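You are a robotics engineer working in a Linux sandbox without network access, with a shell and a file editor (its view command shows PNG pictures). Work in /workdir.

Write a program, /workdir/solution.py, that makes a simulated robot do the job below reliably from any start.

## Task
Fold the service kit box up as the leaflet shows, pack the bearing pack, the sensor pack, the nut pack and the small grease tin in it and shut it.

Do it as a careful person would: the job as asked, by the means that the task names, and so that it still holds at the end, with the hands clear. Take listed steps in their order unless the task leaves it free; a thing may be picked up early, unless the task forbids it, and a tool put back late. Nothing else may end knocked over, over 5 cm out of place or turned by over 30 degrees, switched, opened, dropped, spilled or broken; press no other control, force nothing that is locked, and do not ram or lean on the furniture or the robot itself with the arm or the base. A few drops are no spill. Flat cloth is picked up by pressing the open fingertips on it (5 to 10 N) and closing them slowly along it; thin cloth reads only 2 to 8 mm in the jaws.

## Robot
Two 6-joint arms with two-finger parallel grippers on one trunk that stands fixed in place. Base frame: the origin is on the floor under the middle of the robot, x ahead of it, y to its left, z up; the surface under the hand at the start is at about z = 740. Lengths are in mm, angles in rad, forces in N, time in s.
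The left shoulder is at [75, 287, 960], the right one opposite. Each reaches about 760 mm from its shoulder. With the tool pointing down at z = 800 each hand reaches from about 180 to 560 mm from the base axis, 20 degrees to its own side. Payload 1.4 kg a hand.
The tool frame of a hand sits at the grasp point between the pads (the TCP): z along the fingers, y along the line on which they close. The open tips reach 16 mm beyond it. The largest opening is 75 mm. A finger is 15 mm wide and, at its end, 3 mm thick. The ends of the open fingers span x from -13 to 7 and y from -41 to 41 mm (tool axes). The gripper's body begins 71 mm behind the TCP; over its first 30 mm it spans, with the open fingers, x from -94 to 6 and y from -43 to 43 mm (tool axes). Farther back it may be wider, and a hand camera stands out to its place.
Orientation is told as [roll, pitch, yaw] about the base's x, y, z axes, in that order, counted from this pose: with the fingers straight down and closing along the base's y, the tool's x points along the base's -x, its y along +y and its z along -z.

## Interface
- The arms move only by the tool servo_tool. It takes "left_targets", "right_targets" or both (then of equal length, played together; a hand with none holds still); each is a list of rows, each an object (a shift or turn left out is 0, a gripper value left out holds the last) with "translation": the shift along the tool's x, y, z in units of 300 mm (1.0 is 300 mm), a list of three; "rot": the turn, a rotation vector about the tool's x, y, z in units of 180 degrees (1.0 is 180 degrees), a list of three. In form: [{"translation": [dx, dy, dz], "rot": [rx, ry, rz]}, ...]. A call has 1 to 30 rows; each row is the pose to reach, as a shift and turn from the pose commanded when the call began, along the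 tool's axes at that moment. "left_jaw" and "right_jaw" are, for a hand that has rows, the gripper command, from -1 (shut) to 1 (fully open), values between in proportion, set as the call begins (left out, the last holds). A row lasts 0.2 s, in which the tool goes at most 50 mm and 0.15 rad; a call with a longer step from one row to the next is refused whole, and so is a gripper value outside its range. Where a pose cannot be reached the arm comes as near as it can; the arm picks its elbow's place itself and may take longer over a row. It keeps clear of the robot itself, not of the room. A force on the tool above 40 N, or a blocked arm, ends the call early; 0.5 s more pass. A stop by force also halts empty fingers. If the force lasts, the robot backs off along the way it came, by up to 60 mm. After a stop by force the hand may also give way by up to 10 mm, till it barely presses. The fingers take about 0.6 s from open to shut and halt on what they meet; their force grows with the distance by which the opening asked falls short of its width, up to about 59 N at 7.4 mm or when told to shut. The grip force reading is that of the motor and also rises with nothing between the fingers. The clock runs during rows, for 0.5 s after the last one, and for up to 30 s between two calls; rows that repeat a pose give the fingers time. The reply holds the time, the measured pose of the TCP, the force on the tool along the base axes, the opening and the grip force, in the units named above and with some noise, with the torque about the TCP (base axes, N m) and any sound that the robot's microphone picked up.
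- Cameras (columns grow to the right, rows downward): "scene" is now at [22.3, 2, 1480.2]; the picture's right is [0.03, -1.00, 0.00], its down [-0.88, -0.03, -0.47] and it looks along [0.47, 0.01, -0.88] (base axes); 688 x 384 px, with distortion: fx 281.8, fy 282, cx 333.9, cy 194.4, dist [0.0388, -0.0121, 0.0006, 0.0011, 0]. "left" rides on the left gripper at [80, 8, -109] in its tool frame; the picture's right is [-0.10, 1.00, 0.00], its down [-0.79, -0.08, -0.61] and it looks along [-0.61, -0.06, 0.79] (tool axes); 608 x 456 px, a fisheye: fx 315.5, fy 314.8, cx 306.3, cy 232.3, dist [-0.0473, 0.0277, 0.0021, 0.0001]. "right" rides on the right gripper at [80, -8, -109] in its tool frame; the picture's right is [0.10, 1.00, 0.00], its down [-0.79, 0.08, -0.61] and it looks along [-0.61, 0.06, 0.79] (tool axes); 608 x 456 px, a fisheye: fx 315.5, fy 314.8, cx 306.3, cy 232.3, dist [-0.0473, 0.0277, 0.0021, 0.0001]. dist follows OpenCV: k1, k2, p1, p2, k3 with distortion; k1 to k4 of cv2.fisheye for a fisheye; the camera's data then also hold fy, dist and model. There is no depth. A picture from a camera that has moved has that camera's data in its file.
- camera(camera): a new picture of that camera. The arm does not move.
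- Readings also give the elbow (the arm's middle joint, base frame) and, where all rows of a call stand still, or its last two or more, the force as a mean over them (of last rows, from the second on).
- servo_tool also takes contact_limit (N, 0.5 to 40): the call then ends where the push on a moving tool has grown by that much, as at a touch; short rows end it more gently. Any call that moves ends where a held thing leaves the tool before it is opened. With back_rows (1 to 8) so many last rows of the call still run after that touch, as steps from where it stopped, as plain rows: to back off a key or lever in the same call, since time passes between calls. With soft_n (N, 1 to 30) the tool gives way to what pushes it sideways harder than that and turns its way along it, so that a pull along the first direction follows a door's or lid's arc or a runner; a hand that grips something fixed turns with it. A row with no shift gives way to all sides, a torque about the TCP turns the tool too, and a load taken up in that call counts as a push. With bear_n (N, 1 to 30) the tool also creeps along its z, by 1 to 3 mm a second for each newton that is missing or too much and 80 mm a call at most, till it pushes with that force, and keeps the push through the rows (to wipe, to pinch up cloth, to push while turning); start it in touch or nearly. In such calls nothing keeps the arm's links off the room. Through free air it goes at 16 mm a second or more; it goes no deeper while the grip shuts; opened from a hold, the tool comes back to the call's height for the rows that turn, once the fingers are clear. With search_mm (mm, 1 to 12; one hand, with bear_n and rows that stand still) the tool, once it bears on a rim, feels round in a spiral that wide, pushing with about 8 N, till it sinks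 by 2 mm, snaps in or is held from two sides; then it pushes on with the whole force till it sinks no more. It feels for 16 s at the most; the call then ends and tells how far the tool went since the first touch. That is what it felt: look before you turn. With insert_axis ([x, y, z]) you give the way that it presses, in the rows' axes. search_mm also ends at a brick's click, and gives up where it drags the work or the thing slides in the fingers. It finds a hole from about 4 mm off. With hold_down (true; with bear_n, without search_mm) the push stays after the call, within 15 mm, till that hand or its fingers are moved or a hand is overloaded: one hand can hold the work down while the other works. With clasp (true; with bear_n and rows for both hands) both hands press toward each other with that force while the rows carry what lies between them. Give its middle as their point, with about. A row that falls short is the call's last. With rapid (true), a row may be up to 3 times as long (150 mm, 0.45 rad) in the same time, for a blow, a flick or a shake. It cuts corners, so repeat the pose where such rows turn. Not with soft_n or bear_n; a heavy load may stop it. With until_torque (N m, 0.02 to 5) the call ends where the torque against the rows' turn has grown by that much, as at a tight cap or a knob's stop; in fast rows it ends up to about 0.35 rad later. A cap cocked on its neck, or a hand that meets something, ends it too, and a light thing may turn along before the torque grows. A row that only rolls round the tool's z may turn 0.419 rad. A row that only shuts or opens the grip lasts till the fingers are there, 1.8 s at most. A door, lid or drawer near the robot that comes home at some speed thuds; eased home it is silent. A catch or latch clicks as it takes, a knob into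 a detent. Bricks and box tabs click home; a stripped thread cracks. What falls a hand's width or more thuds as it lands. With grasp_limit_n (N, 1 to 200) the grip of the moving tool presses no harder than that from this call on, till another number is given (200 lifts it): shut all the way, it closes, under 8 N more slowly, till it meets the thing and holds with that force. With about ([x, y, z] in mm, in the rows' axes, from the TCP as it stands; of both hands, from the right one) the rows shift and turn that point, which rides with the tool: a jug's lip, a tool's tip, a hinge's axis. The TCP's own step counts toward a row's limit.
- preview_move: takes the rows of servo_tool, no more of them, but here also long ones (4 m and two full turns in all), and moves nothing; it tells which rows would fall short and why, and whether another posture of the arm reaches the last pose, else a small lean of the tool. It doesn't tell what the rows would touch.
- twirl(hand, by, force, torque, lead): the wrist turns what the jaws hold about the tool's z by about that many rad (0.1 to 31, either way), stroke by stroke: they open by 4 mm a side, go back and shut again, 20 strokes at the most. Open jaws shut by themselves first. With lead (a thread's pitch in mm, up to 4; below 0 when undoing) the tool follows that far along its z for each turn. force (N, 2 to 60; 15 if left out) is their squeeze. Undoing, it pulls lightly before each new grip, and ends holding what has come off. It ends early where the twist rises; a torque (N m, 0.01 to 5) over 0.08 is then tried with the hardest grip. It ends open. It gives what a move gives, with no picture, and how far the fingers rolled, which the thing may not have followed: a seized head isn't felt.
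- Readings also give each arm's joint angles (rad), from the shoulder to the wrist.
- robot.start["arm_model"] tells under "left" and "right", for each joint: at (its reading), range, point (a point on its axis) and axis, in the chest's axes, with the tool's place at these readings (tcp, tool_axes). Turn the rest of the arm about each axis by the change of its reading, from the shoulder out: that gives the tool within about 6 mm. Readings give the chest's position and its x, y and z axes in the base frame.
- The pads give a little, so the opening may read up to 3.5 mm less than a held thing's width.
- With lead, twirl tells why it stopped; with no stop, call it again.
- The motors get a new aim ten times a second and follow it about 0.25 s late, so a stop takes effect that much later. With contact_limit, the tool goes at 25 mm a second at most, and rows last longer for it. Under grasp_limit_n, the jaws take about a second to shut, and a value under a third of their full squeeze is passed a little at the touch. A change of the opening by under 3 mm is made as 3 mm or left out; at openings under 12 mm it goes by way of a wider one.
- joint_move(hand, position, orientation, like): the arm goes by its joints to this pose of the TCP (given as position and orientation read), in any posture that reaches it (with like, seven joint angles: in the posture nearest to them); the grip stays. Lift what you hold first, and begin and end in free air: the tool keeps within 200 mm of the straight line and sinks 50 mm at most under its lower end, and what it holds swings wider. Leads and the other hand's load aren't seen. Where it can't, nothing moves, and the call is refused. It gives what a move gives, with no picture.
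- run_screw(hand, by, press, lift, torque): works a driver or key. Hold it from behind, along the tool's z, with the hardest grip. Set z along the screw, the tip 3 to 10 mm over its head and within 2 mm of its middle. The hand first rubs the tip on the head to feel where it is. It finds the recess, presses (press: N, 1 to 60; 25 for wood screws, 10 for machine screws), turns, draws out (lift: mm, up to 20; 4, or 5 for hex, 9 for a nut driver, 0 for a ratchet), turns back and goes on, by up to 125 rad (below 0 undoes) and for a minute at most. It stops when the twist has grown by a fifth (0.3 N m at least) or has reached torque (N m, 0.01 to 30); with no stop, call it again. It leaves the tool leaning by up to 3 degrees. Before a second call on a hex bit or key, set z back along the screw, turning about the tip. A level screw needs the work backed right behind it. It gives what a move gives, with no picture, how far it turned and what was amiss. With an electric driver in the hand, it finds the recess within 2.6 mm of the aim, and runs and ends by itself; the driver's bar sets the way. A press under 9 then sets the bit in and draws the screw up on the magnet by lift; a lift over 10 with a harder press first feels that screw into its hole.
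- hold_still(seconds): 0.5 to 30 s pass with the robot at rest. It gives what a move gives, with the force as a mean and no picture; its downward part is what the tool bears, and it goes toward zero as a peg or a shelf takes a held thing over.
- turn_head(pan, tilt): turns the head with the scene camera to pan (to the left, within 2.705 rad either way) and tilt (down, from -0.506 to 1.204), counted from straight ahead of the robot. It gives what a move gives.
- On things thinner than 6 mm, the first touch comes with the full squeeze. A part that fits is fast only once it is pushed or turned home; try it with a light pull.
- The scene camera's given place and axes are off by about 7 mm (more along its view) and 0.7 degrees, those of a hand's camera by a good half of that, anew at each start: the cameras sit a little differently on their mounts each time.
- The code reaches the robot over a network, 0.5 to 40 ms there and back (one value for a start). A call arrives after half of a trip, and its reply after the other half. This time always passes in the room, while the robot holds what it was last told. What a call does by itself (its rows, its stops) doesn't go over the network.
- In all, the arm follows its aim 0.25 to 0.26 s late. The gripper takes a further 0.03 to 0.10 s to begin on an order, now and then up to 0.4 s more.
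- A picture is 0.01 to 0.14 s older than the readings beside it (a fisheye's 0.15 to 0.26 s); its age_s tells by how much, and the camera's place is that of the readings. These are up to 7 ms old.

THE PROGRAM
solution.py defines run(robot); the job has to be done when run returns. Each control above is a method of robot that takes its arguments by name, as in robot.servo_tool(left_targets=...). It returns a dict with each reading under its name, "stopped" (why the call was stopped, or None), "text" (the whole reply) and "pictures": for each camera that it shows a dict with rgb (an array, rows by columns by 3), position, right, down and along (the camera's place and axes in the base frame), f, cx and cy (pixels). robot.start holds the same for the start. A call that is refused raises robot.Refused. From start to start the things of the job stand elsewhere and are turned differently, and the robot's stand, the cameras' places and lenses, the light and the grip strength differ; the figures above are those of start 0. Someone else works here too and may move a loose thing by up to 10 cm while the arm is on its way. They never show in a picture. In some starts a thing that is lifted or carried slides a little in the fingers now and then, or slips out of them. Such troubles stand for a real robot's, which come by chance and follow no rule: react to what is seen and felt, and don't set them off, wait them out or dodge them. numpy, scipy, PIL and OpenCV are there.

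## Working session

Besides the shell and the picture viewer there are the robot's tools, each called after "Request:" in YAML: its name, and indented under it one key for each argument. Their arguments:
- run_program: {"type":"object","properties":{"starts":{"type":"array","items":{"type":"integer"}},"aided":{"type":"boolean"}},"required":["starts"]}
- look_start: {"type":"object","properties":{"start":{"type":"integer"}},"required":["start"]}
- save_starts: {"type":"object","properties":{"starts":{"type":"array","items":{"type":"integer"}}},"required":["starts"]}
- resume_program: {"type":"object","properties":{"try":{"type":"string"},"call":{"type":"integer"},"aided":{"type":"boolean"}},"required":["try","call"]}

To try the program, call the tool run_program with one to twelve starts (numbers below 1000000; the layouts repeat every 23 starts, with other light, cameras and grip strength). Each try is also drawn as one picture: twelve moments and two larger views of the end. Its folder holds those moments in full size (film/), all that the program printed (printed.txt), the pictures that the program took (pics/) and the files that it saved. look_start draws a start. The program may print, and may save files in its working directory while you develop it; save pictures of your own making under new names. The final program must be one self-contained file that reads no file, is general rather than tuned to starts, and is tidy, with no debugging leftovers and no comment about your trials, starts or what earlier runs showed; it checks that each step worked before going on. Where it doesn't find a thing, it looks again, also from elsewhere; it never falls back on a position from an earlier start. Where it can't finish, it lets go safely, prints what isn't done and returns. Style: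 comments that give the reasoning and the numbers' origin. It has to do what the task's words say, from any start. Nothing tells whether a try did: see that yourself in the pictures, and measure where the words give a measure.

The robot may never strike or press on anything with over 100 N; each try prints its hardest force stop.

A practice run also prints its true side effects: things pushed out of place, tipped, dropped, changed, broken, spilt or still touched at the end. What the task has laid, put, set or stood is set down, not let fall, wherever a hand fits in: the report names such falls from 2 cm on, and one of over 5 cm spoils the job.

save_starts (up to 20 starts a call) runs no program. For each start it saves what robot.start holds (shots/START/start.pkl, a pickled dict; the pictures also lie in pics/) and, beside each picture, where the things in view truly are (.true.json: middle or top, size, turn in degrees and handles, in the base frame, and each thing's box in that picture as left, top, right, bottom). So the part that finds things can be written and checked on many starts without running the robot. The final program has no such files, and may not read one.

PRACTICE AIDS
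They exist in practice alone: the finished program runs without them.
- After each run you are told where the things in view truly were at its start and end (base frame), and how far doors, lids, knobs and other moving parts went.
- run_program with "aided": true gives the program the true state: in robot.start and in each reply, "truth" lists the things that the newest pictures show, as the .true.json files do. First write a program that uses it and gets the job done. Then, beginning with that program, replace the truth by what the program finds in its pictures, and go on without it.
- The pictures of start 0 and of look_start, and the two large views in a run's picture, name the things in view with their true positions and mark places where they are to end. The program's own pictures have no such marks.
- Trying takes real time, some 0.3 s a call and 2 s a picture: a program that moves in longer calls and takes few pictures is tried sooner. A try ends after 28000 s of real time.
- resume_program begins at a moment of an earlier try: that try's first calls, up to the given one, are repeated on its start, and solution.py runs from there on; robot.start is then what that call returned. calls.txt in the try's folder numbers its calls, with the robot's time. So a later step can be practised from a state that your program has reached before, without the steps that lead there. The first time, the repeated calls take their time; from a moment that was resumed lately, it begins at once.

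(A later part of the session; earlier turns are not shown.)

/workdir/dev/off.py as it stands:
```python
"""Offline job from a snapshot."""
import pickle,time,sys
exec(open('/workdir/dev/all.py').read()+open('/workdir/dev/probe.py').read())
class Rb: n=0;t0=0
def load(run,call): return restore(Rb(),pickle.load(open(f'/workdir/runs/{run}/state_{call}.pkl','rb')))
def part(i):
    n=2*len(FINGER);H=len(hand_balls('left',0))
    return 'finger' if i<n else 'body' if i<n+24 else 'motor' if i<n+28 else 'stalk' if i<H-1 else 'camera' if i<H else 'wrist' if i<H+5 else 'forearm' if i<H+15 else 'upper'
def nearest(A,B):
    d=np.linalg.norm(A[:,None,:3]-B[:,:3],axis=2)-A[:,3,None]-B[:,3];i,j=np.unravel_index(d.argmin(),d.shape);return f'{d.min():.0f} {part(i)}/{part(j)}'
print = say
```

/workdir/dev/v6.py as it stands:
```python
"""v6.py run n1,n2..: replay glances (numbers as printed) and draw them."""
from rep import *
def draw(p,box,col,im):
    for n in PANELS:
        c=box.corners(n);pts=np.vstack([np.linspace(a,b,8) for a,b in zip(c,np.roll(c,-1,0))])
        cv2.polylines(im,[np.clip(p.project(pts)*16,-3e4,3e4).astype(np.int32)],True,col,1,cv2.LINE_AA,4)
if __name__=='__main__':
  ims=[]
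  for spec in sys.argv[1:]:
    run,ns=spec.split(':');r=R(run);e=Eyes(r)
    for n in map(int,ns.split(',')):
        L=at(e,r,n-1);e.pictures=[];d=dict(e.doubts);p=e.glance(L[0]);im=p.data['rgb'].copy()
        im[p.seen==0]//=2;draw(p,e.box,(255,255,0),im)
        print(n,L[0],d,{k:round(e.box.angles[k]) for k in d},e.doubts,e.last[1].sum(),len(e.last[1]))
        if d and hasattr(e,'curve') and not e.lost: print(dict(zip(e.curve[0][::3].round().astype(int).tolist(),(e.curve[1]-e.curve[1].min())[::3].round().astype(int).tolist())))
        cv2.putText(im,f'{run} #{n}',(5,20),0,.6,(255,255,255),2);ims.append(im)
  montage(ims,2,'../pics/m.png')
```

```bash
cd /workdir; cat src/f2_carry.py src/e3_things.py src/b_box.py; cat dev/probe.py dev/exp_shut.py
```

```text
# ---------------------------------------------------------------- carrying the items

LOWERING = 5                       # so many of put_plan's steps come after the item is over its place
ITEM_GRIP = 12                     # N: several times an item's weight, and gentle on a carton
# Two rows of two in the box's frame, each good for any item laid lengthwise: the fingers find room between the rows
# and at the walls. Each item has its own first choice, and they are packed in this order, the far ones first.
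SLOTS = {"nut pack": (39, 34), "bearing pack": (-39, 34), "small grease tin": (39, -22), "sensor pack": (-39, -22)}


def grasps(item):
    """Ways to hold an item by two opposite sides: cost, the key in the item's frame, and the width between the pads."""
    ways = []
    for yaw in range(0, 360, 30 if item.round else 90):
        width = item.width if yaw % 180 == 0 else item.length
        # Leaning outward lengthens the reach; at 51 degrees the camera is just above the table.
        for lean in (0, -15, 15, -30, -44, -51) if width < 68 else ():
            R = rz(np.radians(yaw)) @ axes(-UP, (0, 1, 0)) @ ry(np.radians(lean))
            ahead = 7 * sin(abs(lean)) / cos(lean)
            for short in (0, 7, 16)[:1 if lean > -30 else 2 if item.round else 3]:
                tip = rz(np.radians(yaw))[:, 1] * np.sign(lean) * (ahead - short) + UP * (2 + 6 * sin(abs(lean)) + 4 * (lean < -50))
                ways.append((abs(lean) / 3 + short + (width - item.width), (key_at(np.eye(4), tip, R), width)))
    return ways


def pick_plan(box, pose, grasp, width):
    key, wide = Key(pose @ grasp.pose), min(width + 24, 75)
    touching = ["table"] + [name for name in PANELS if box.lies_flat(name)]
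    steps = [Step(key.shifted(height * UP), wide, box, touching, exact=not height) for height in (75, 22, 0)]
    return steps + [Step(key, width, box, touching, grip=ITEM_GRIP)]


def put_plan(box, pose, grasp, width, goal):
    """Carry it low, and high only where a wall is to be crossed: what slips out should not fall far."""
    touching = ["table"] + [name for name in PANELS if box.lies_flat(name)]
    way = [blend(pose, goal, s) for s in np.linspace(0, 1, int(separation(pose, goal)[0] / 35) + 2)]
    near = box.gaps(np.array([(*T[:2, 3], TABLE + 35, 75) for T in way]))[~among(touching)].min(0, initial=1) < 0
    over = ITEM_HEIGHT + 8 + 40 * (np.convolve(near, (1, 1, 0))[1:-1] > 0)
    yielding = touching + ["back ear+", "back ear-"]

    def step(T, height, press=0, **manner):
        key = Key(raised(T @ grasp.pose, height), (0, 0, -press))
        return Step(key, width, box, touching if height > 10 else yielding, grip=ITEM_GRIP, **manner)

    steps = [step(T, height, speed=90, spin=45) for T, height in zip(way, over)]
    steps += [step(goal, over[-1] - 6, exact=True), step(goal, 6), step(goal, -1, 3, speed=20)]
    steps += [Step(step(goal, height).key, width + 9, box, yielding) for height in (0, over[-1] + 30)]
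    return steps


def rakes(item, eyes, hand):
    """Options for drawing an item toward a shoulder: the tool's orientation, a way on which the item meets nothing,
    the item's half length along it, and by how much the fingertips reach beyond its far edge."""
    outward, room, options = unit((item.pose[:3, 3] - shoulder(hand)) * (1, 1, 0)), distance_to(footprint(eyes.box)), []
    for swerve in (0, -25, 25, -50, 50, -75, 75):
        way = -rz(np.radians(swerve)) @ outward
        slant = abs(way @ item.pose[:3, :2]) + 1e-6
        half = item.width / 2 if item.round else min(item.width / 2 / slant[0], item.length / 2 / slant[1])
        later = frame(30 * way) @ item.pose
        rim = apply(later, item.rim(0))
        if min(on_map(image, rim).min() for image in (room, eyes.from_edge, eyes.to_leaflet)) > 3 and free_of(item, later, eyes.items.values(), 3):
            options += [(40 * (1 + way @ outward) + lean / 6 + cost, (axes(outward * sin(lean) - UP * cos(lean), UP) @ rz(np.radians(roll)), way, half, over))
                        for lean in (15, 30, 45, 55, 62, 68) for roll in range(0, 360, 45) for cost, over in ((0, 15), (15, 8), (60, -6))]
    return options


def rake_plan(box, pose, R, way, half, over):
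    """Shut fingers lie on an item's far edge and draw it along. Where they only reach its top, they have to press
    harder to cling. The stroke is such that they would still be 18 mm from its near edge, where it tips, if it stayed."""
    stroke, press = min(over + 2 * half - 18, 45), 3 if over > 0 else 9
    height = np.clip(ITEM_HEIGHT + 2 - over * R[2, 2] / (R[:, 2] @ way - 1e-3), 10, ITEM_HEIGHT + 2)
    key = key_at(np.eye(4), pose[:3, 3] + height * UP - (half + over) * way, R)
    steps = [Step(key.shifted(z * UP), 0, box, exact=z < 20) for z in (70, 12)]
    # The table's friction is 0.6 of what presses on it.
    steps += [Step(key.shifted(way * far).pushing(down * (0.6 * pull * way - UP)), 0, box, ["table"], speed=15)
              for far, down, pull in ((0, press, 0), (stroke, press, 1), (stroke, press, 0), (stroke, 0, 0))]
    return steps + [Step(key.shifted(way * stroke + 70 * UP), 0, box)]


def free_of(item, pose, others, margin):
    rim = np.column_stack([apply(pose, item.rim(0)), np.zeros(24)])
    return all(other.gaps(rim).min() > margin for other in others if other is not item and other.pose is not None)


def slots(item, eyes):
    """Places in the box, with their cost: the free slots, or else wherever the other items have left room."""
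    regular = [(cost + 6 * (name != item.name), np.add(slot, shift)) for name, slot in SLOTS.items()
               for cost, shift in ((0, (0, 0)), (12, (0, 5)), (12, (0, -5)))]
    anywhere = [(0, (x, y)) for x in np.linspace(-1, 1, 7) * (77 - item.length / 2) for y in (-28, -22, 6, 34, 38)]
    for spots in (regular, anywhere):
        goals = [(cost, eyes.box.base @ frame((*spot, CARD), rz(np.radians(yaw))))
                 for cost, spot in spots for yaw in (range(0, 360, 30) if item.round else (90, 270))]
        goals = [goal for goal in goals if free_of(item, goal[1], eyes.items.values(), 4)]
        if goals:
            return goals
    raise Defeat(f"the box has no room left for the {item.name}")


def spare_places(item, eyes, room):
    """Places on the table within easy reach, with their cost; `room` maps the distance from where the box will be."""
    goals = []
    for spot in MAP[::5, ::5].reshape(-1, 2):
        reach = min(np.linalg.norm(spot - shoulder(hand)[:2]) for hand in HANDS)
        way = np.linalg.norm(spot - item.pose[:2, 3])
        if 230 < reach < 590 and 40 < way < 450 and min(on_map(image, [spot])[0] for image in (room, eyes.from_edge)) > 20:
            for yaw in np.radians((0, 90)):
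                pose = on_table(*spot, yaw)
                rim = apply(pose, item.rim(0))
                margin = min(on_map(room, rim).min() + 15, on_map(eyes.from_edge, rim).min(), on_map(eyes.to_leaflet, rim).min() - 40)
                if margin > 15 and free_of(item, pose, eyes.items.values(), 25):
                    cost = way / 25 + max(reach - 480, 0) / 8 + max(35 - margin, 0) / 2
                    goals += [(cost, pose), (cost, pose @ frame(R=rz(np.pi)))]
    return sorted(goals, key=lambda goal: goal[0])[:60]


# ---------------------------------------------------------------- the other things

# Width and length, measured in pictures; then the colour channel that stands out, and how far the hue may be off.
ITEMS = {"bearing pack": (40, 66, 2, 0.3), "sensor pack": (36, 70, 2, 0.17), "nut pack": (40, 56, 0, 0.4),
         "small grease tin": (43, 43, 0, 0.45)}
ITEM_HEIGHT = 18.0
LEAFLET_HEIGHT = 290.0

# A map of all that the arms can reach, in cells of 4 mm.
CELL, MAP_CORNER = 4.0, np.array([100.0, -700.0])
MAP = np.stack(np.mgrid[:225, :400], -1) * CELL + MAP_CORNER


def from_above(picture, image, height=0.0):
    return sample(image, picture.project(np.dstack([MAP, np.full(MAP.shape[:2], TABLE + height)])))


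def on_map(image, points):
    cells = ((np.asarray(points)[..., :2] - MAP_CORNER) / CELL).clip(0, np.array(MAP.shape[:2]) - 1.01)
    return sample(image, cells[..., ::-1])


def footprint(box):
    cells = np.zeros(MAP.shape[:2], np.uint8)
    for name in PANELS:
        cv2.fillConvexPoly(cells, np.round((box.corners(name)[:, :2] - MAP_CORNER)[:, ::-1] / CELL).astype(np.int32), 1)
    return cells


def distance_to(cells):
    return cv2.distanceTransform(1 - cells.astype(np.uint8), cv2.DIST_L2, 5).clip(0, 250) * CELL


def patches(cells):
    """The connected parts of a mask, the largest first."""
    count, labels = cv2.connectedComponents(cells.astype(np.uint8))
    return [labels == i for i in np.argsort(-np.bincount(labels.ravel())) if i][:20]


class Item:
    def __init__(self, name):
        self.name, self.pose, self.packed = name, None, False
        self.width, self.length, self.channel, self.tolerance = ITEMS[name]
        self.round = self.width == self.length

    def rim(self, grown):
        """Points round the top's outline, grown by so many mm."""
        half = np.array([self.width, self.length]) / 2
        if self.round:
            xy = np.array([(cos(a), sin(a)) for a in range(0, 360, 15)]) * (half + grown)
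        else:
            xy = np.array([p for s in (1, -1) for t in np.linspace(-0.8, 0.8, 6)
                           for p in ((s * (half[0] + grown), t * half[1]), (t * half[0], s * (half[1] + grown)))])
        return np.column_stack([xy, np.full(len(xy), ITEM_HEIGHT)])

    def turned_like(self, other):
        """Its pose, of all that look alike the one that is turned most like another."""
        turns = range(0, 360, 2 if self.round else 180)
        return min((self.pose @ frame(R=rz(np.radians(angle))) for angle in turns), key=lambda pose: separation(pose, other)[1])

    def gaps(self, balls):
        p = apply(inverse(self.pose), balls[:, :3])
        beside = (np.linalg.norm(p[:, :2], axis=1) - self.width / 2 if self.round else
                  np.linalg.norm(np.maximum(abs(p[:, :2]) - (self.width / 2, self.length / 2), 0), axis=1))
        return np.hypot(np.maximum(beside, 0), np.maximum(p[:, 2] - ITEM_HEIGHT, 0)) - balls[:, 3]

    def find(self, picture, allowed, height=0.0):
        """Where this item lies in a picture, in the allowed cells of the map and at this height; None if it is not seen well."""
        own = (picture.has_hue(self.name, self.tolerance) & (picture.light > (170 if "sensor" in self.name else 110) - 10 * height)).astype(np.float32)
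        above = from_above(picture, own, height + ITEM_HEIGHT)
        blobs = (cv2.GaussianBlur(above, (0, 0), 3) - cv2.GaussianBlur(above, (0, 0), 9)) * allowed
        inside = self.rim(-6)
        # The label covers the middle of a pack.
        inside = inside if self.round else inside[abs(inside[:, 1]) > 16]
        channel = picture.rgb[..., self.channel].copy()

        def mean_at(image, points, rows):
            placed = np.einsum("rij,nj->rni", [rz(yaw) for yaw in rows[:, 2]], points) + (rows * (1, 1, 0) + (0, 0, TABLE + height))[:, None]
            return sample(image, picture.project(placed)).mean(1)

        def cover(rows):
            return mean_at(own, inside, rows) - mean_at(own, self.rim(6), rows) / 2 - mean_at(own, self.rim(20), rows)

        def contrast(rows):
            return cover(rows) + (mean_at(channel, self.rim(-2), rows) - mean_at(channel, self.rim(2), rows)) / 50

        found = []
        for _ in range(4):
            peak = MAP[np.unravel_index(blobs.argmax(), blobs.shape)]
            if blobs.max() > 0.1:
                found.append(best_of(cover, (*peak, 0), (24, 24, 1.44), (9, 9, 12), 2))
            blobs[np.linalg.norm(MAP - peak, axis=2) < 40] = 0
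        found = [entry for entry in found if mean_at(picture.seen, self.rim(0), entry[0][None])[0] > 0.7]
        place, score = max(found, key=lambda entry: entry[1], default=(None, 0))
        return raised(on_table(*best_of(contrast, place, (8, 8, 0.3), (9, 9, 9))[0]), height) if score > 0.55 else None


# ---------------------------------------------------------------- the box
# The blank, measured in pictures of it. Its frame: origin under the middle of the floor, y toward the lid.
# Names end in + or - for the two halves. Each panel: parent, a point of its crease, the way it runs
# from the crease when flat, and its convex outline.

CARD = 3.0


def blank():
    def both(*half):
        return list(half) + [(-x, y) for x, y in half[::-1]]

    panels = {
        "floor": (None, (0, 0), (1, 0), both((91.5, -76.6), (91.5, 76.7))),
        "front": ("floor", (0, -76.6), (0, -1), both((92, -127.55), (92, -76.6))),
        "top": ("front", (0, -127.55), (0, -1), both((89, -134.4), (90, -127.55))),
        "inner": ("top", (0, -134.4), (0, -1), both((86.5, -182.7), (89, -134.4))),
        "back": ("floor", (0, 76.7), (0, 1), both((91, 76.7), (91, 127.4))),
        "lid": ("back", (0, 127.4), (0, 1), both((87, 127.4), (87, 270.4))),
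        "flap": ("lid", (0, 270.4), (0, 1), both((82, 270.4), (70, 313.4))),
    }
    for end, s in (("+", 1), ("-", -1)):
        def half(*points):
            return [(s * x, y) for x, y in points[::s]]

        panels["side" + end] = ("floor", (s * 91.5, 0), (s, 0),
                                half((91.5, -73.2), (142.9, -73.2), (142.9, 73.2), (91.5, 73.2)))
        panels["front ear" + end] = ("side" + end, (s * 117, -73.2), (0, -1),
                                     half((93.5, -131.8), (131.5, -131.8), (141, -112), (141, -73.2), (93.5, -73.2)))
        panels["back ear" + end] = ("side" + end, (s * 117, 73.2), (0, 1),
                                    half((93.5, 73.2), (141, 73.2), (141, 112), (131.5, 131.8), (93.5, 131.8)))
        panels["wing" + end] = ("lid", (s * 87, 199), (s, 0),
                                half((87, 134), (100.5, 139.5), (114, 153), (123, 168), (129.6, 182), (129.6, 248),
                                     (87, 264.3)))
    return panels


class Panel:
    def __init__(self, parent, point, way, outline):
        self.parent = parent
        # The crease's frame: x along the flat panel, z toward the inside of the box; folding turns x toward z.
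        self.crease = frame((*point, CARD / 2), axes(UP, (*way, 0)))
        self.outline = np.array(outline, float)
        sides = np.roll(self.outline, -1, 0) - self.outline
        self.normals = sides[:, ::-1] * (1, -1) / np.linalg.norm(sides, axis=1)[:, None]
        self.offsets = (self.normals * self.outline).sum(1)
        self.length = ((self.outline - point) @ way).max()


PANELS = {name: Panel(*data) for name, data in blank().items()}
CREASES = [name for name in PANELS if name != "floor"]
SIDES = ("side-", "side+")
NORMALS = np.array([np.resize(panel.normals, (7, 2)).T for panel in PANELS.values()])
OFFSETS = np.array([np.resize(panel.offsets, (1, 7)) for panel in PANELS.values()])
# Each panel as a solid: the planes (a, b, c, d) of its rims and faces; inside it, ax + by + cz + d is below 0.
PLANES = np.array([np.vstack([np.column_stack([normals.T, np.zeros(7), -offsets[0]]), (0, 0, -1, 0), (0, 0, 1, -CARD)]).T
                   for normals, offsets in zip(NORMALS, OFFSETS)])


def among(names):
    return np.array([name in names for name in PANELS])


def with_children(name):
    return [name] + [other for child in CREASES if PANELS[child].parent == name for other in with_children(child)]


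def panel_frames(base, angles):
    """For each panel, the motion that takes its points in the flat blank to their place."""
    frames = {"floor": base}
    for name in CREASES:
        panel = PANELS[name]
        fold = frame(R=ry(-np.radians(angles[name])))
        frames[name] = frames[panel.parent] @ panel.crease @ fold @ inverse(panel.crease)
    return frames


class Shape:
    """The box in one pose and state of folding."""

    def __init__(self, base, angles):
        self.base, self.angles = base, dict(angles)
        self.frames = panel_frames(base, angles)
        self.backward = np.array([inverse(self.frames[name]) for name in PANELS])

    def but(self, angles=(), base=None):
        return Shape(self.base if base is None else base, {**self.angles, **dict(angles)})

    def crease(self, name, along=0.0, fold=0.0):
        panel = PANELS[name]
        return self.frames[panel.parent] @ panel.crease @ frame((0, along, 0), ry(-np.radians(fold)))

    def corners(self, name):
        outline = PANELS[name].outline
        return apply(self.frames[name], np.column_stack([outline, np.full(len(outline), CARD / 2)]))

    def lies_flat(self, name):
        return self.frames[name][2, 2] > cos(7) and self.corners(name)[:, 2].max() < TABLE + 20

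    def gaps(self, balls):
        """From each panel (rows, in the order of PANELS) to each ball (columns)."""
        p = balls[:, :3] @ self.backward[:, :3, :3].transpose(0, 2, 1) + self.backward[:, None, :3, 3]
        beside = np.maximum((p[..., :2] @ NORMALS - OFFSETS).max(2), 0)
        return np.hypot(beside, p[..., 2] - CARD / 2) - balls[:, 3] - CARD / 2

    def hits(self, origin, rays, names=PANELS):
        """How far each ray (columns) goes till it meets each of these panels (rows); infinite where it misses."""
        chosen = among(names)
        back, planes = self.backward[chosen], PLANES[chosen]
        room = -(back @ np.append(origin, 1))[:, None] @ planes
        rate = rays.astype(np.float32) @ (back[:, :3, :3].transpose(0, 2, 1) @ planes[:, :3]).astype(np.float32)
        way = room.astype(np.float32) / (rate + 1e-12)
        enter, leave = np.where(rate < 0, way, 0).max(2), np.where(rate < 0, np.inf, way).min(2)
        return np.where(enter < leave, enter, np.inf)


import pickle, time
np.set_printoptions(precision=1, suppress=True, linewidth=190)
NAMES = {"left side": "side-", "right side": "side+", "left front ear": "front ear-", "right front ear": "front ear+", "left back ear": "back ear-",
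         "right back ear": "back ear+", "front wall": "front", "wall top": "top", "inner wall": "inner", "back wall": "back", "lid": "lid", "lid flap": "flap",
         "left lid wing": "wing-", "right lid wing": "wing+"}
SHORT = {n: "".join(w[0] for w in n.rstrip("+-").split()) + n[len(n.rstrip("+-")):] for n in CREASES}
SHORT["flap"] = "fl"; VERBOSE = []; LOG = []; TRUTH = {}; FRESH = {}


say = print
def print(*a):
    with open("log.txt", "a") as f: say(*a, file=f)


class Spy:
    """Passes calls on, keeps the truth of aided runs and logs pictures."""
    def __init__(self, robot):
        self.robot, self.start, self.Refused, self.n, self.last = robot, robot.start, robot.Refused, 0, robot.start
        self.keep(robot.start)
        pickle.dump(dict(robot.start), open("start.pkl", "wb")); self.t0 = time.time()
    def keep(self, r):
        for t in r.get("truth", []): TRUTH[NAMES.get(t["name"].replace("service kit box ", ""), t["name"])] = t
        FRESH.clear(); FRESH.update({NAMES.get(t["name"].replace("service kit box ", ""), t["name"]): t for t in r.get("truth", [])})
        if "left_position" in r: self.last = r
    def __getattr__(self, name):
        def call(**k):
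            r = getattr(self.robot, name)(**k); self.n += 1; self.keep(r); return r
        return call


def true_box():
    t = TRUTH.get("service kit box")
    return t and np.array([*t["centre"][:2], t["yaw"]])


_picture = Eyes.picture
def picture(self, camera):
    before = pickle.dumps((self.belief.mean, self.belief.cover, self.belief.mount, self.doubts, self.joints, len(self.pictures)))
    p = _picture(self, camera); self.count = getattr(self, "count", 0) + 1
    data = dict(p.data, rgb=cv2.imencode(".png", p.data["rgb"])[1])
    with open("log.pkl", "ab") as f: pickle.dump((camera, data, {k: v for k, v in self.arms.reply.items() if k != "pictures"}, dict(TRUTH), set(FRESH), before), f)
    return p
Eyes.picture = picture
_glance = Eyes.glance
def glance(self, camera):
    doubts = list(self.doubts); T0 = inverse(self.box.base) @ self.arms.pose(camera) if camera in HANDS else None
    p = _glance(self, camera); f = self.last[1]; m = self.belief.mean[PLACE]; t = true_box()
    o = f"  #{self.count} {camera[0]} {self.arms.reply['time_s']:.0f}s {f.sum()}/{len(f)}{' LOST' * self.lost}"
    if T0 is not None: o += f" d{(inverse(self.box.base) @ self.arms.pose(camera) - T0)[:3, 3]}"
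    if t is not None: o += f" e[{m[0] - t[0]:.0f} {m[1] - t[1]:.0f} {(np.degrees(m[2] / 200) - t[2] + 180) % 360 - 180:.0f}]"
    o += "".join(f" {SHORT[n]}={self.box.angles[n]:.0f}{'?' * (n in self.doubts)}" + (f"({FRESH[n]['now']:.0f})" if n in FRESH else "") for n in CREASES
                 if n in doubts or n in self.doubts or (n in FRESH and abs(FRESH[n]["now"] - self.box.angles[n]) > 6))
    LOG.append(o)
    if self.lost or re.search(r"=", o): print(o)
    return p
Eyes.glance = glance
def note(self, tag, hand=None):
    o = f"{tag} {self.arms.reply['time_s']:.0f}s call {self.robot.n} " + " ".join(f"{SHORT[n]}={FRESH[n]['now']:.0f}" for n in CREASES if n in FRESH and abs(FRESH[n]["now"] - self.box.angles[n]) > 4)
    if hand:
        B = inverse(self.box.base);k = self.arms.key[hand];r = self.arms.reply
        o += f" | {hand[0]} {apply(B @ self.arms.pose(hand), k.point)} want {apply(B @ k.pose, k.point)} F {turn(B, r[hand + '_contact_force'])} w {r[hand + '_opening']} {r[hand + '_gripper_force']}"
    print(o)
Eyes.note = note


def snapshot(job):
    e, a = job.eyes, job.arms
    state = dict(belief=(e.belief.mean, e.belief.cover, e.belief.mount), maps=(e.to_leaflet.astype(np.float16), e.from_edge.astype(np.float16)), tc=e.table_colours, joints=e.joints,
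                 items={n: (i.pose, i.packed) for n, i in e.items.items()}, arms=(a.command, a.goal, a.play, a.trim, a.jaw, a.clicks, {k: v for k, v in a.reply.items() if k != "pictures"}),
                 grip=job.space.grip, locked=job.locked, n=job.robot.n, truth=dict(TRUTH))
    with open(f"state_{job.robot.n}.pkl", "wb") as f: pickle.dump(state, f)


def restore(robot, state):
    job = Job.__new__(Job); e = job.eyes = Eyes.__new__(Eyes); a = job.arms = e.arms = Arms.__new__(Arms)
    job.robot = e.robot = a.robot = robot; e.belief = Belief(); e.belief.mean, e.belief.cover, e.belief.mount = state["belief"]; e.box = e.belief.box()
    e.to_leaflet, e.from_edge = (m.astype(np.float32) for m in state["maps"]); e.table_colours, e.joints = {k: v if isinstance(v, list) else [v] for k, v in state["tc"].items()}, state["joints"]
    e.items = {name: Item(name) for name in ITEMS}; e.doubts, e.lost, e.pictures = {}, False, []; e.fixed = set()
    if state['locked']: e.expect(LOCKED)
    for n, i in e.items.items(): i.pose, i.packed = state["items"][n]
    a.command, a.goal, a.play, a.trim, a.jaw, a.clicks, a.reply = state["arms"]; a.errors, a.carrying = e.errors, False
    a.key = {h: Key(a.pose(h)) for h in HANDS}
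    job.space = Space(a, e); job.space.grip = state["grip"]; job.surveyed, job.locked, job.attempts = True, state["locked"], Counter(); robot.n = state["n"]; TRUTH.update(state["truth"])
    return job


def wrap(name):
    plain = getattr(Job, name)
    def method(self, *a):
        snapshot(self)
        if name == "advance" and any(STOP_AT and re.search(STOP_AT, str(w)) for w in a[0]): raise Defeat("stop here")
        print(f"-- {name} call {self.robot.n} {self.arms.reply['time_s']:.0f}s real {time.time() - self.robot.t0:.0f}s box {self.eyes.belief.mean[PLACE] * (1, 1, 0.2865)}")
        return plain(self, *a)
    setattr(Job, name, method)
wrap("advance"); wrap("carry"); wrap("rake")
STATE = None; STOP_AT = None


def run(robot):
    import base64, zlib, traceback
    robot = Spy(robot)
    job = restore(robot, pickle.loads(zlib.decompress(base64.b64decode(STATE)))) if STATE else Job(robot)
    try:
        job.run(); say("DONE")
    except Exception as x:
        say("FAILED", repr(x), "" if isinstance(x, Defeat) else traceback.format_exc()[-900:])
    open("glances.txt", "w").write("\n".join(LOG))
    say(f"end call {robot.n} {job.arms.reply['time_s']:.0f}s real {time.time() - robot.t0:.0f}s cpu {time.process_time():.0f}s")
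STOP_AT = None
WATCH = ["back", "lid", "flap", "wing+", "wing-"]
def note(self, tag, hand=None):
    B = inverse(self.box.base);k = self.arms.key[hand];r = self.arms.reply
    print(tag, self.robot.n, hand[0], " ".join(f"{SHORT[n]}={FRESH[n]['now']:.0f}" for n in WATCH if n in FRESH), apply(B @ self.arms.pose(hand), k.point), apply(B @ k.pose, k.point), turn(B, k.force), turn(B, r[hand + '_contact_force']), r[hand + '_opening'])
Eyes.note = note
_act = Shut.act
def act(self, *a):
    VERBOSE[:] = [1, 1]
    try: return _act(self, *a)
    finally: VERBOSE[:] = []
Shut.act = act
_count = Job.count
def count(self, what, most):
    _count(self, what, 1 if "shut" in what else most)
Job.count = count
```

```bash
cd /workdir; cat dev/lg.sh; ls runs/080_start16 | head -40; grep -n "" runs/080_start16/log.txt | cut -c1-220 | tail -60; cat dev/dry.txt | tail -3; cat dev/dry.py
```

```text
# lg.sh run [from-regex] [lines] [width]: the log without the advance lines
f=/workdir/runs/$1/log.txt
awk -v p="${2:-.}" '$0~p{s=1} s' $f | sed -E 's/^-- (advance|carry) call ([0-9]+) ([0-9]+s) real [0-9]+s box/-- \2 \3/; s/ d\[[^]]*\]//; s/ of the / /; s/np.float64//g; s/ +/ /g' | head -${3:-40} | cut -c1-${4:-170}
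calls.txt
film
film.png
glances.txt
log.pkl
log.txt
pics
printed.txt
solution.py
start.pkl
state_567.pkl
state_577.pkl
state_594.pkl
state_613.pkl
state_699.pkl
state_736.pkl
state_777.pkl
state_811.pkl
state_840.pkl
17:  #9 r 1538s 76/89 d[ 0.9 -0.8 -0.7] e[-2 -1 1] be-=88(82)
18:  #11 r 1578s 24/30 d[-0.5  0.1 -0.1] e[-1 -1 1] b=95?(90) l=55?(60) fl=61?(69)
19:  #12 r 1580s 37/47 d[ 0.2  0.5 -0.1] e[-1 -1 0] b=100(90) l=49(60) fl=61?(69)
20:in 1602s call 668 b=90 l=73 fl=103 | r [-20.1 -62.6  75.3] want [-20.  -61.9  73.9] F [-4.  -1.7 -0.1] w 0.0 40.8
21:in 1609s call 675 b=86 l=82 fl=95 | r [-21.1 -63.6  62.4] want [-20.  -63.2  64.2] F [-0.7 -2.3  0.1] w 0.0 40.9
22:in 1616s call 682 b=87 l=84 fl=95 | r [-20.2 -64.4  56.1] want [-20.  -64.8  57.4] F [ 0.8 -1.9  1.2] w 0.0 41.3
23:  #13 r 1620s 13/19 d[-9.6 -1.7 -0. ] e[2 4 3] b=95(87) l=91?(88) fl=80?(91)
24:  #14 r 1634s 16/21 d[ 6.8  2.  -0. ] e[0 1 1] b=87?(88) l=92?(93) fl=59?(87)
25:  #15 l 1634s 119/120 d[ 1.5 -0.2  0.4] e[-1 1 1] b=87(88) l=95(93) fl=60(87)
26:-- advance call 699 1634s real 213s box [406.4  28.9  20.8]
27:== shut of the lid: left 33 [1, 0] 0 call 699
28:  #16 r 1636s 80/104 d[ 0.6 -1.9  0. ] e[-1 2 1] fl=60(87)
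29:  #17 l 1645s 119/119 d[-2.4  0.8 -0.1] e[-1 2 0] fl=60(87)
30:STOP stopped in row 3 (left hand): the force on the tool passed its limit at 46 N (the readings are from after the stop); the commanded pose is now the measured one []
31:  #18 r 1672s 0/0 LOST d[0. 0. 0.] e[1 16 -5] b=90?(87) l=58?(89) fl=60?(90)
32:  #19 r 1674s 8/9 LOST d[0. 0. 0.] e[1 16 -5] b=90?(87) l=58?(89) fl=60?(90)
33:shut of the lid: the box is not as it was
34:  #20 r 1679s 19/24 d[-0.5 12.2  0. ] e[-2 3 -0] b=87?(87) l=89?(89) fl=66?(90)
35:  #21 l 1679s 116/118 d[0.4 0.7 0.2] e[-1 3 0] b=87(87) l=89(89) fl=68?(90)
36:  #22 s 1679s 97/97 e[-2 2 -0] fl=61(90)
37:-- advance call 736 1679s real 275s box [403.   16.4  25. ]
38:== shut of the lid: left 30 [1, 12] -30 call 736
39:  #23 r 1683s 58/58 d[-0.6  0.3  0.5] e[-2 2 -0] fl=61(90)
40:  #24 l 1689s 152/153 d[-0.5 -3.6  0.9] e[-3 4 -0] fl=61(90)
41:STOP stopped in row 3 (left hand): the force on the tool passed its limit at 47 N (the readings are from after the stop); the commanded pose is now the measured one []
42:  #25 r 1717s 0/0 LOST d[0. 0. 0.] e[-9 30 3] b=90?(80) l=58?(56) fl=61?(70) be+=88(113) be-=86(114) w-=93(85)
43:  #26 r 1719s 0/0 LOST d[0. 0. 0.] e[-9 30 3] b=90?(80) l=58?(56) fl=61?(70) be+=88(111) be-=86(112) w-=93(85)
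44:shut of the lid: the box is not as it was
45:  #27 r 1724s 9/12 LOST d[0. 0. 0.] e[-9 30 3] b=89?(52) l=92?(56) fl=88?(70) w-=93(85)
46:  #28 l 1724s 5/30 LOST d[0. 0. 0.] e[-9 30 3] b=89?(52) l=92?(56) fl=88?(70) w-=93(85)
47:  #29 s 1724s 47/53 e[-3 5 0] b=69?(52) l=44?(56) fl=111?(70) w-=93(85)
48:  #30 l 1728s 109/116 d[ 0.5  1.3 -0. ] e[-3 5 0] b=52(52) l=63(56) fl=103?(70) w-=95(85)
49:  #31 r 1732s 106/111 d[-0.6 -0.2 -0.3] e[-3 5 0] fl=63(70)
50:-- advance call 777 1732s real 338s box [408.3  -7.4  22.5]
51:== shut of the lid: left 32 [1, 0] 0 call 777
52:  #32 r 1735s 38/43 d[0.2 0.7 0.4] e[-3 4 0] fl=63?(70)
53:  #33 l 1744s 27/37 d[-1.5 -1.4 -0.2] e[-2 4 0] fl=64
54:STOP stopped in row 2 (left hand): the force on the tool passed its limit at 41 N (the readings are from after the stop); the commanded pose is now the measured one []
55:STOP stopped in row 3 (left hand): the force on the tool passed its limit at 52 N (the readings are from after the stop); the commanded pose is now the measured one []
56:  #34 r 1770s 0/21 LOST d[0. 0. 0.] e[-1 18 -3] b=90?(84) l=58?(65) fl=64?(69)
57:  #35 r 1772s 11/14 LOST d[0. 0. 0.] e[-1 18 -3] b=90?(84) l=58?(65) fl=64?(69)
58:shut of the lid: the box is not as it was
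59:  #36 r 1778s 10/27 LOST d[0. 0. 0.] e[-1 18 -3] b=89?(84) l=92?(65) fl=88?(69)
60:  #37 l 1778s 24/61 d[13.3 11.5 -1. ] e[-3 5 0] b=102?(84) l=47?(65) fl=89?(69)
61:  #38 s 1778s 99/102 e[-3 4 0] b=94(84) l=53(65) fl=84(69)
62:-- advance call 811 1778s real 400s box [407.5 -20.6  25.3]
63:== shut of the lid: left 23 [1, 0] 0 call 811
64:  #39 r 1781s 31/44 d[1.2 0.6 0.4] e[-3 4 0] b=94(84) l=55(65) fl=83(69)
65:  #40 l 1787s 33/132 LOST d[0. 0. 0.] e[-3 4 0] b=94(53)
66:shut of the lid: the box is not as it was
67:  #41 r 1793s 12/56 LOST d[0. 0. 0.] e[-3 4 0] b=94(53) fl=83(69)
68:  #42 l 1793s 37/157 LOST d[0. 0. 0.] e[-3 4 0] b=94(53) fl=83(69)
69:  #43 s 1793s 50/133 LOST e[-3 4 0] b=94(53) fl=83(69)
70:  #44 s 1800s 49/132 LOST e[-3 4 0]
71:  #45 l 1805s 29/109 LOST d[0. 0. 0.] e[9 76 0] b=94(61) l=55(61) fl=83(69)
72:  #46 s 1811s 70/111 LOST e[9 76 0] fl=83(70)
73:  #47 r 1815s 0/29 LOST d[0. 0. 0.] e[9 76 0] fl=83(70)
74:  #48 s 1820s 68/106 LOST e[9 76 0] fl=83(70)
75:  #49 l 1829s 36/40 d[62.1 51.6 -1.7] e[-13 29 0] b=94(54) l=54(61) fl=82(68)
76:-- advance call 840 1829s real 442s box [369.3 -89.   19.3]
079_start17 129s: ps+42 ss+26 ps-14 ss-8 pt34 tbe+24 BE SM SE NU [405,70,26] tfe-32 [405,55,-12] tbe-32 tfe+12 sf38 r22 pfl41 pw-15 sw-33 [405,30,20] pw+43 sw+31 sb37 bfl21 NU! BE! SM! SE! sl31
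079_start18 137s: ps+29 ss+31 ps-8 ss-36 tbe-32 pt11 NU BE SE [405,70,26] tfe-32 tbe+14 [405,55,-12] tfe+15 sf38 r30 pfl41 pw-15 [405,20,-10] sw-33 [405,30,20] pw+43 sw+31 sb37 bfl25 NU! BE! SM! SE! sl34
079_start19 206s: ps+28 ps-26 ss-32 ss+16 pt33 tbe-32 tbe+24 BE NU SE [405,70,26] tfe-32 [405,55,-12] tfe+12 sf38 r18 pfl42 pw+28 pw-25 sw-33 [405,30,20] sw+32 sb37 bfl21 NU! BE! SM! SE! sl15
"""Plan-only run of the whole job from the first snapshot of a run: dry.py run..."""
import sys,glob,time,os
from off import *
import off
OUT={'Pinch':lambda w:{'inner' if w.name=='top' else w.name:20},'Twist':lambda w:{w.name:87},'Roll':lambda w:{k:v[0] for k,v in LOCKED.items()},
 'Sweep':lambda w:{'front':{'front':48,'inner':22},'back':{'back':36,'lid':6}}.get(w.name,{w.name:84 if 'side' in w.name else 91}),
 'Bend':lambda w:{'flap':68,'back':25},'Shut':lambda w:{'back':88,'lid':93,'flap':87},'Drag':lambda w:{}}
def dry(run):
    call=min(int(f.split('_')[-1][:-4]) for f in glob.glob(f'/workdir/runs/{run}/state_*.pkl'))
    j=load(run,call);e=j.eyes;out=[];t0=time.time();off.snapshot=lambda job:None;off.print=lambda *a:None
    def carry_out(work,merit,hand,arguments,hold):
        j.count(str(work),24 if isinstance(work,Drag) else 8);k=type(work).__name__
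        base=work.plan(e.box,*arguments)[-1].box.base if k=='Drag' else None
        e.box=e.box.but(OUT[k](work),base);j.locked|=k=='Roll'
        out.append(f'[{base[0,3]:.0f},{base[1,3]:.0f},{np.degrees(np.arctan2(base[1,0],base[0,0])):.0f}]' if k=='Drag' else f'{k[0].lower()}{SHORT.get(work.name,"")}{merit:.0f}')
    def carry(item,goals):
        c=j.choose_carry(item,goals)
        if c is None: return False
        j.count(item.name,10);item.pose=c[2];item.packed=c[2][2,3]>TABLE;out.append(item.name[:2].upper()+'!'*int(item.packed));return True
    def sight(item,hand,steps): return True
    def perform(hand,steps): j.moved=steps[3].key.pose[:3,3]-steps[2].key.pose[:3,3]
    def follow(item,hand): item.pose=frame(j.moved*.8)@item.pose;out.append(f'rake-{item.name[:2]}{np.linalg.norm(j.moved):.0f}')
    def find_item(item): t=TRUTH[item.name];item.pose=on_table(*t['centre'][:2],np.radians(t['yaw']+90));out.append('find')
    j.find_item=find_item
    j.carry_out,j.carry,j.sight,j.space.perform,j.follow,j.clear_view=carry_out,carry,sight,perform,follow,lambda:None
    try: j.run()
    except Defeat as d: out.append(f'DEFEAT {d}')
    return f'{run} {time.time()-t0:.0f}s: '+' '.join(out)
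if __name__=='__main__':
    from multiprocessing import Pool
    with Pool(2) as pool:
        for r in pool.imap(dry,sys.argv[1:]): say(r,flush=True)
```

```bash
cd /workdir; cat dev/rep.py dev/v9.py dev/why.py dev/mk.sh dev/ed.py; ls runs | tail -60 | tr '\n' ' '
```

```text
"""Replays logged pictures."""
from util import *
import time,sys,re
def source(names=None):
    import os
    return open('/workdir/dev/all.py').read()
VERBOSE=[]
exec(source())
def entries(run):
    out=[]
    with open(f'/workdir/runs/{run}/log.pkl','rb') as f:
        while True:
            try: e=list(pickle.load(f))
            except EOFError: return out
            e[1]['rgb']=cv2.imdecode(e[1]['rgb'],1);out.append(e)
class R:
    def __init__(s,run): s.start=pickle.load(open(f'/workdir/runs/{run}/start.pkl','rb'));s.log=entries(run);s.i=0
    def camera(s,camera):
        e=s.log[s.i];assert e[0]==camera;return {'pictures':{camera:e[1]}}
def at(e,r,i,state=True):
    """Put the eyes in the state before picture i."""
    r.i=i;L=r.log[i];e.arms.reply=L[2]
    if state:
        e.belief.mean,e.belief.cover,e.belief.mount,e.doubts,e.joints=pickle.loads(L[5])[:5];e.box=e.belief.box()
    return L
"""v9.py run:n : found (green) and missing (red) outline points, enlarged"""
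from rep import *
from v6 import draw
ims=[]
for spec in sys.argv[1:]:
    run,ns=spec.split(':');r=R(run);e=Eyes(r)
    for n in map(int,ns.split(',')):
        L=at(e,r,n-1);p=e.picture(L[0]);b=e.belief.copy();panels,found=b.align(p,e.doubts)
        P,pts,_=outline(b.box(),p,e.doubts);uv=p.project(pts);u=sample(p.seen,uv)>.9;uv=uv[u];P=P[u]
        im=p.data['rgb'].copy();im[p.seen==0]//=2
        if len(uv)!=len(found): print('len',len(uv),len(found));found=np.resize(found,len(uv))
        for x,f in zip(uv,found): cv2.circle(im,tuple(x.round().astype(int)),1,(0,255,255) if f else (255,0,0),-1)
        print(n,{list(PANELS)[i]:f'{found[P==i].sum()}/{(P==i).sum()}' for i in set(P)},{k:round(v) for k,v in b.box().angles.items()},{k:round(v['now']) for k,v in L[3].items() if 'now' in v})
        ims.append(im)
montage(ims,2,'../pics/m.png')
from off import *
def why(j,hand,steps,other=None):
    s=j.space;worst=(99,);wc=(99,)
    for i,st in enumerate(steps):
        q,aim,room=s.postures(hand,st.key)
        r=[np.minimum(q-Q_LOW,Q_HIGH-q),np.minimum(aim-Q_LOW,Q_HIGH-aim)+.04,.5-abs(aim-q)]
        k=np.unravel_index(np.argmin(r),(3,6))
        if 100*room-4<worst[0]: worst=(100*room-4,i,'qag'[k[0]]+str(k[1]+1))
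        if room<0: continue
        c=s.clearance(hand,q,st.key.pose,st.opening,st.box,st.touching,other);ca=self_clearance(arm_balls(hand,aim,st.opening),other);cs=self_clearance(arm_balls(hand,q,st.opening),other)
        og=j.eyes.other_gaps(arm_balls(hand,q,st.opening,st.key.pose))
        if min(c,ca)<wc[0]: wc=(min(c,ca),i,'aim' if ca<c else 'self' if cs==c else 'other '+part(og.argmin()) if og.min()-8<=c+0.1 else 'box')
    return f'reach {worst[0]:.0f}@{worst[1:]} clear {wc[0]:.0f}@{wc[1:]}'
def show(j,w,box=None,hands=HANDS,n=8):
    box=box or j.eyes.box
    for hand in hands:
        for c,a in sorted(w.options(j.eyes,box),key=lambda o:o[0])[:n]:
            print(hand[0],f'{c:.0f}',[round(float(x)) if np.isscalar(x) and not isinstance(x,str) else x if isinstance(x,str) else x[:,2].round(1).tolist() for x in a],why(j,hand,w.plan(box,*a)))
if __name__=='__main__':
    j=load(sys.argv[1],int(sys.argv[2]))
    print(j.eyes.belief.mean[PLACE]*(1,1,.2865),{n:(None if i.pose is None else i.pose[:2,3].round()) for n,i in j.eyes.items.items()})
    show(j,eval(sys.argv[3]),None,sys.argv[4].split(','),int(sys.argv[5]))
# mk.sh [run call] : builds solution.py, with the state of that run at that call for resuming
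cd /workdir; cat src/a_*.py src/b_*.py src/c_*.py src/d_*.py src/e[1-4]_*.py src/f_fold.py src/f2_carry.py src/g_job.py > dev/all.py; cat dev/all.py dev/probe.py dev/exp.py > solution.py
if [ -n "$1" ]; then python3 -c "
import base64,zlib
print('STATE =',base64.b64encode(zlib.compress(open('runs/$1/state_$2.pkl','rb').read())))" >> solution.py; fi
python3 -m pyflakes solution.py 2>/dev/null | head
def sub(f,a,b):
    f='/workdir/src/'+f if '/' not in f else '/workdir/'+f
    s=open(f).read();assert s.count(a)==1,(f,a,s.count(a));open(f,'w').write(s.replace(a,b))
def between(f,a,b,new):
    """Replace from the text a up to (not including) the text b."""
    f='/workdir/src/'+f;s=open(f).read();assert s.count(a)==1,(f,a,s.count(a));i=s.index(a);k=s.index(b,i+1) if b else len(s);open(f,'w').write(s[:i]+new+s[k:])
059_start1 060_start1 061_start1 062_start10 062_start12 062_start13 062_start15 062_start16 062_start17 062_start18 062_start2 062_start20 062_start22 062_start3 062_start7 063_start0 063_start12 063_start20 064_start0 064_start12 065_start12 066_start1 066_start12 066_start20 067_start12 068_start1 068_start12 068_start13 068_start20 068_start4 068_start8 069_start1 070_start20 071_start20 072_start20 073_start13 074_start13 075_start13 076_start1 076_start11 076_start12 076_start15 076_start16 076_start2 076_start3 076_start5 076_start6 076_start7 076_start8 076_start9 077_start9 078_start9 079_start10 079_start14 079_start17 079_start18 079_start19 079_start21 079_start22 080_start16 
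```

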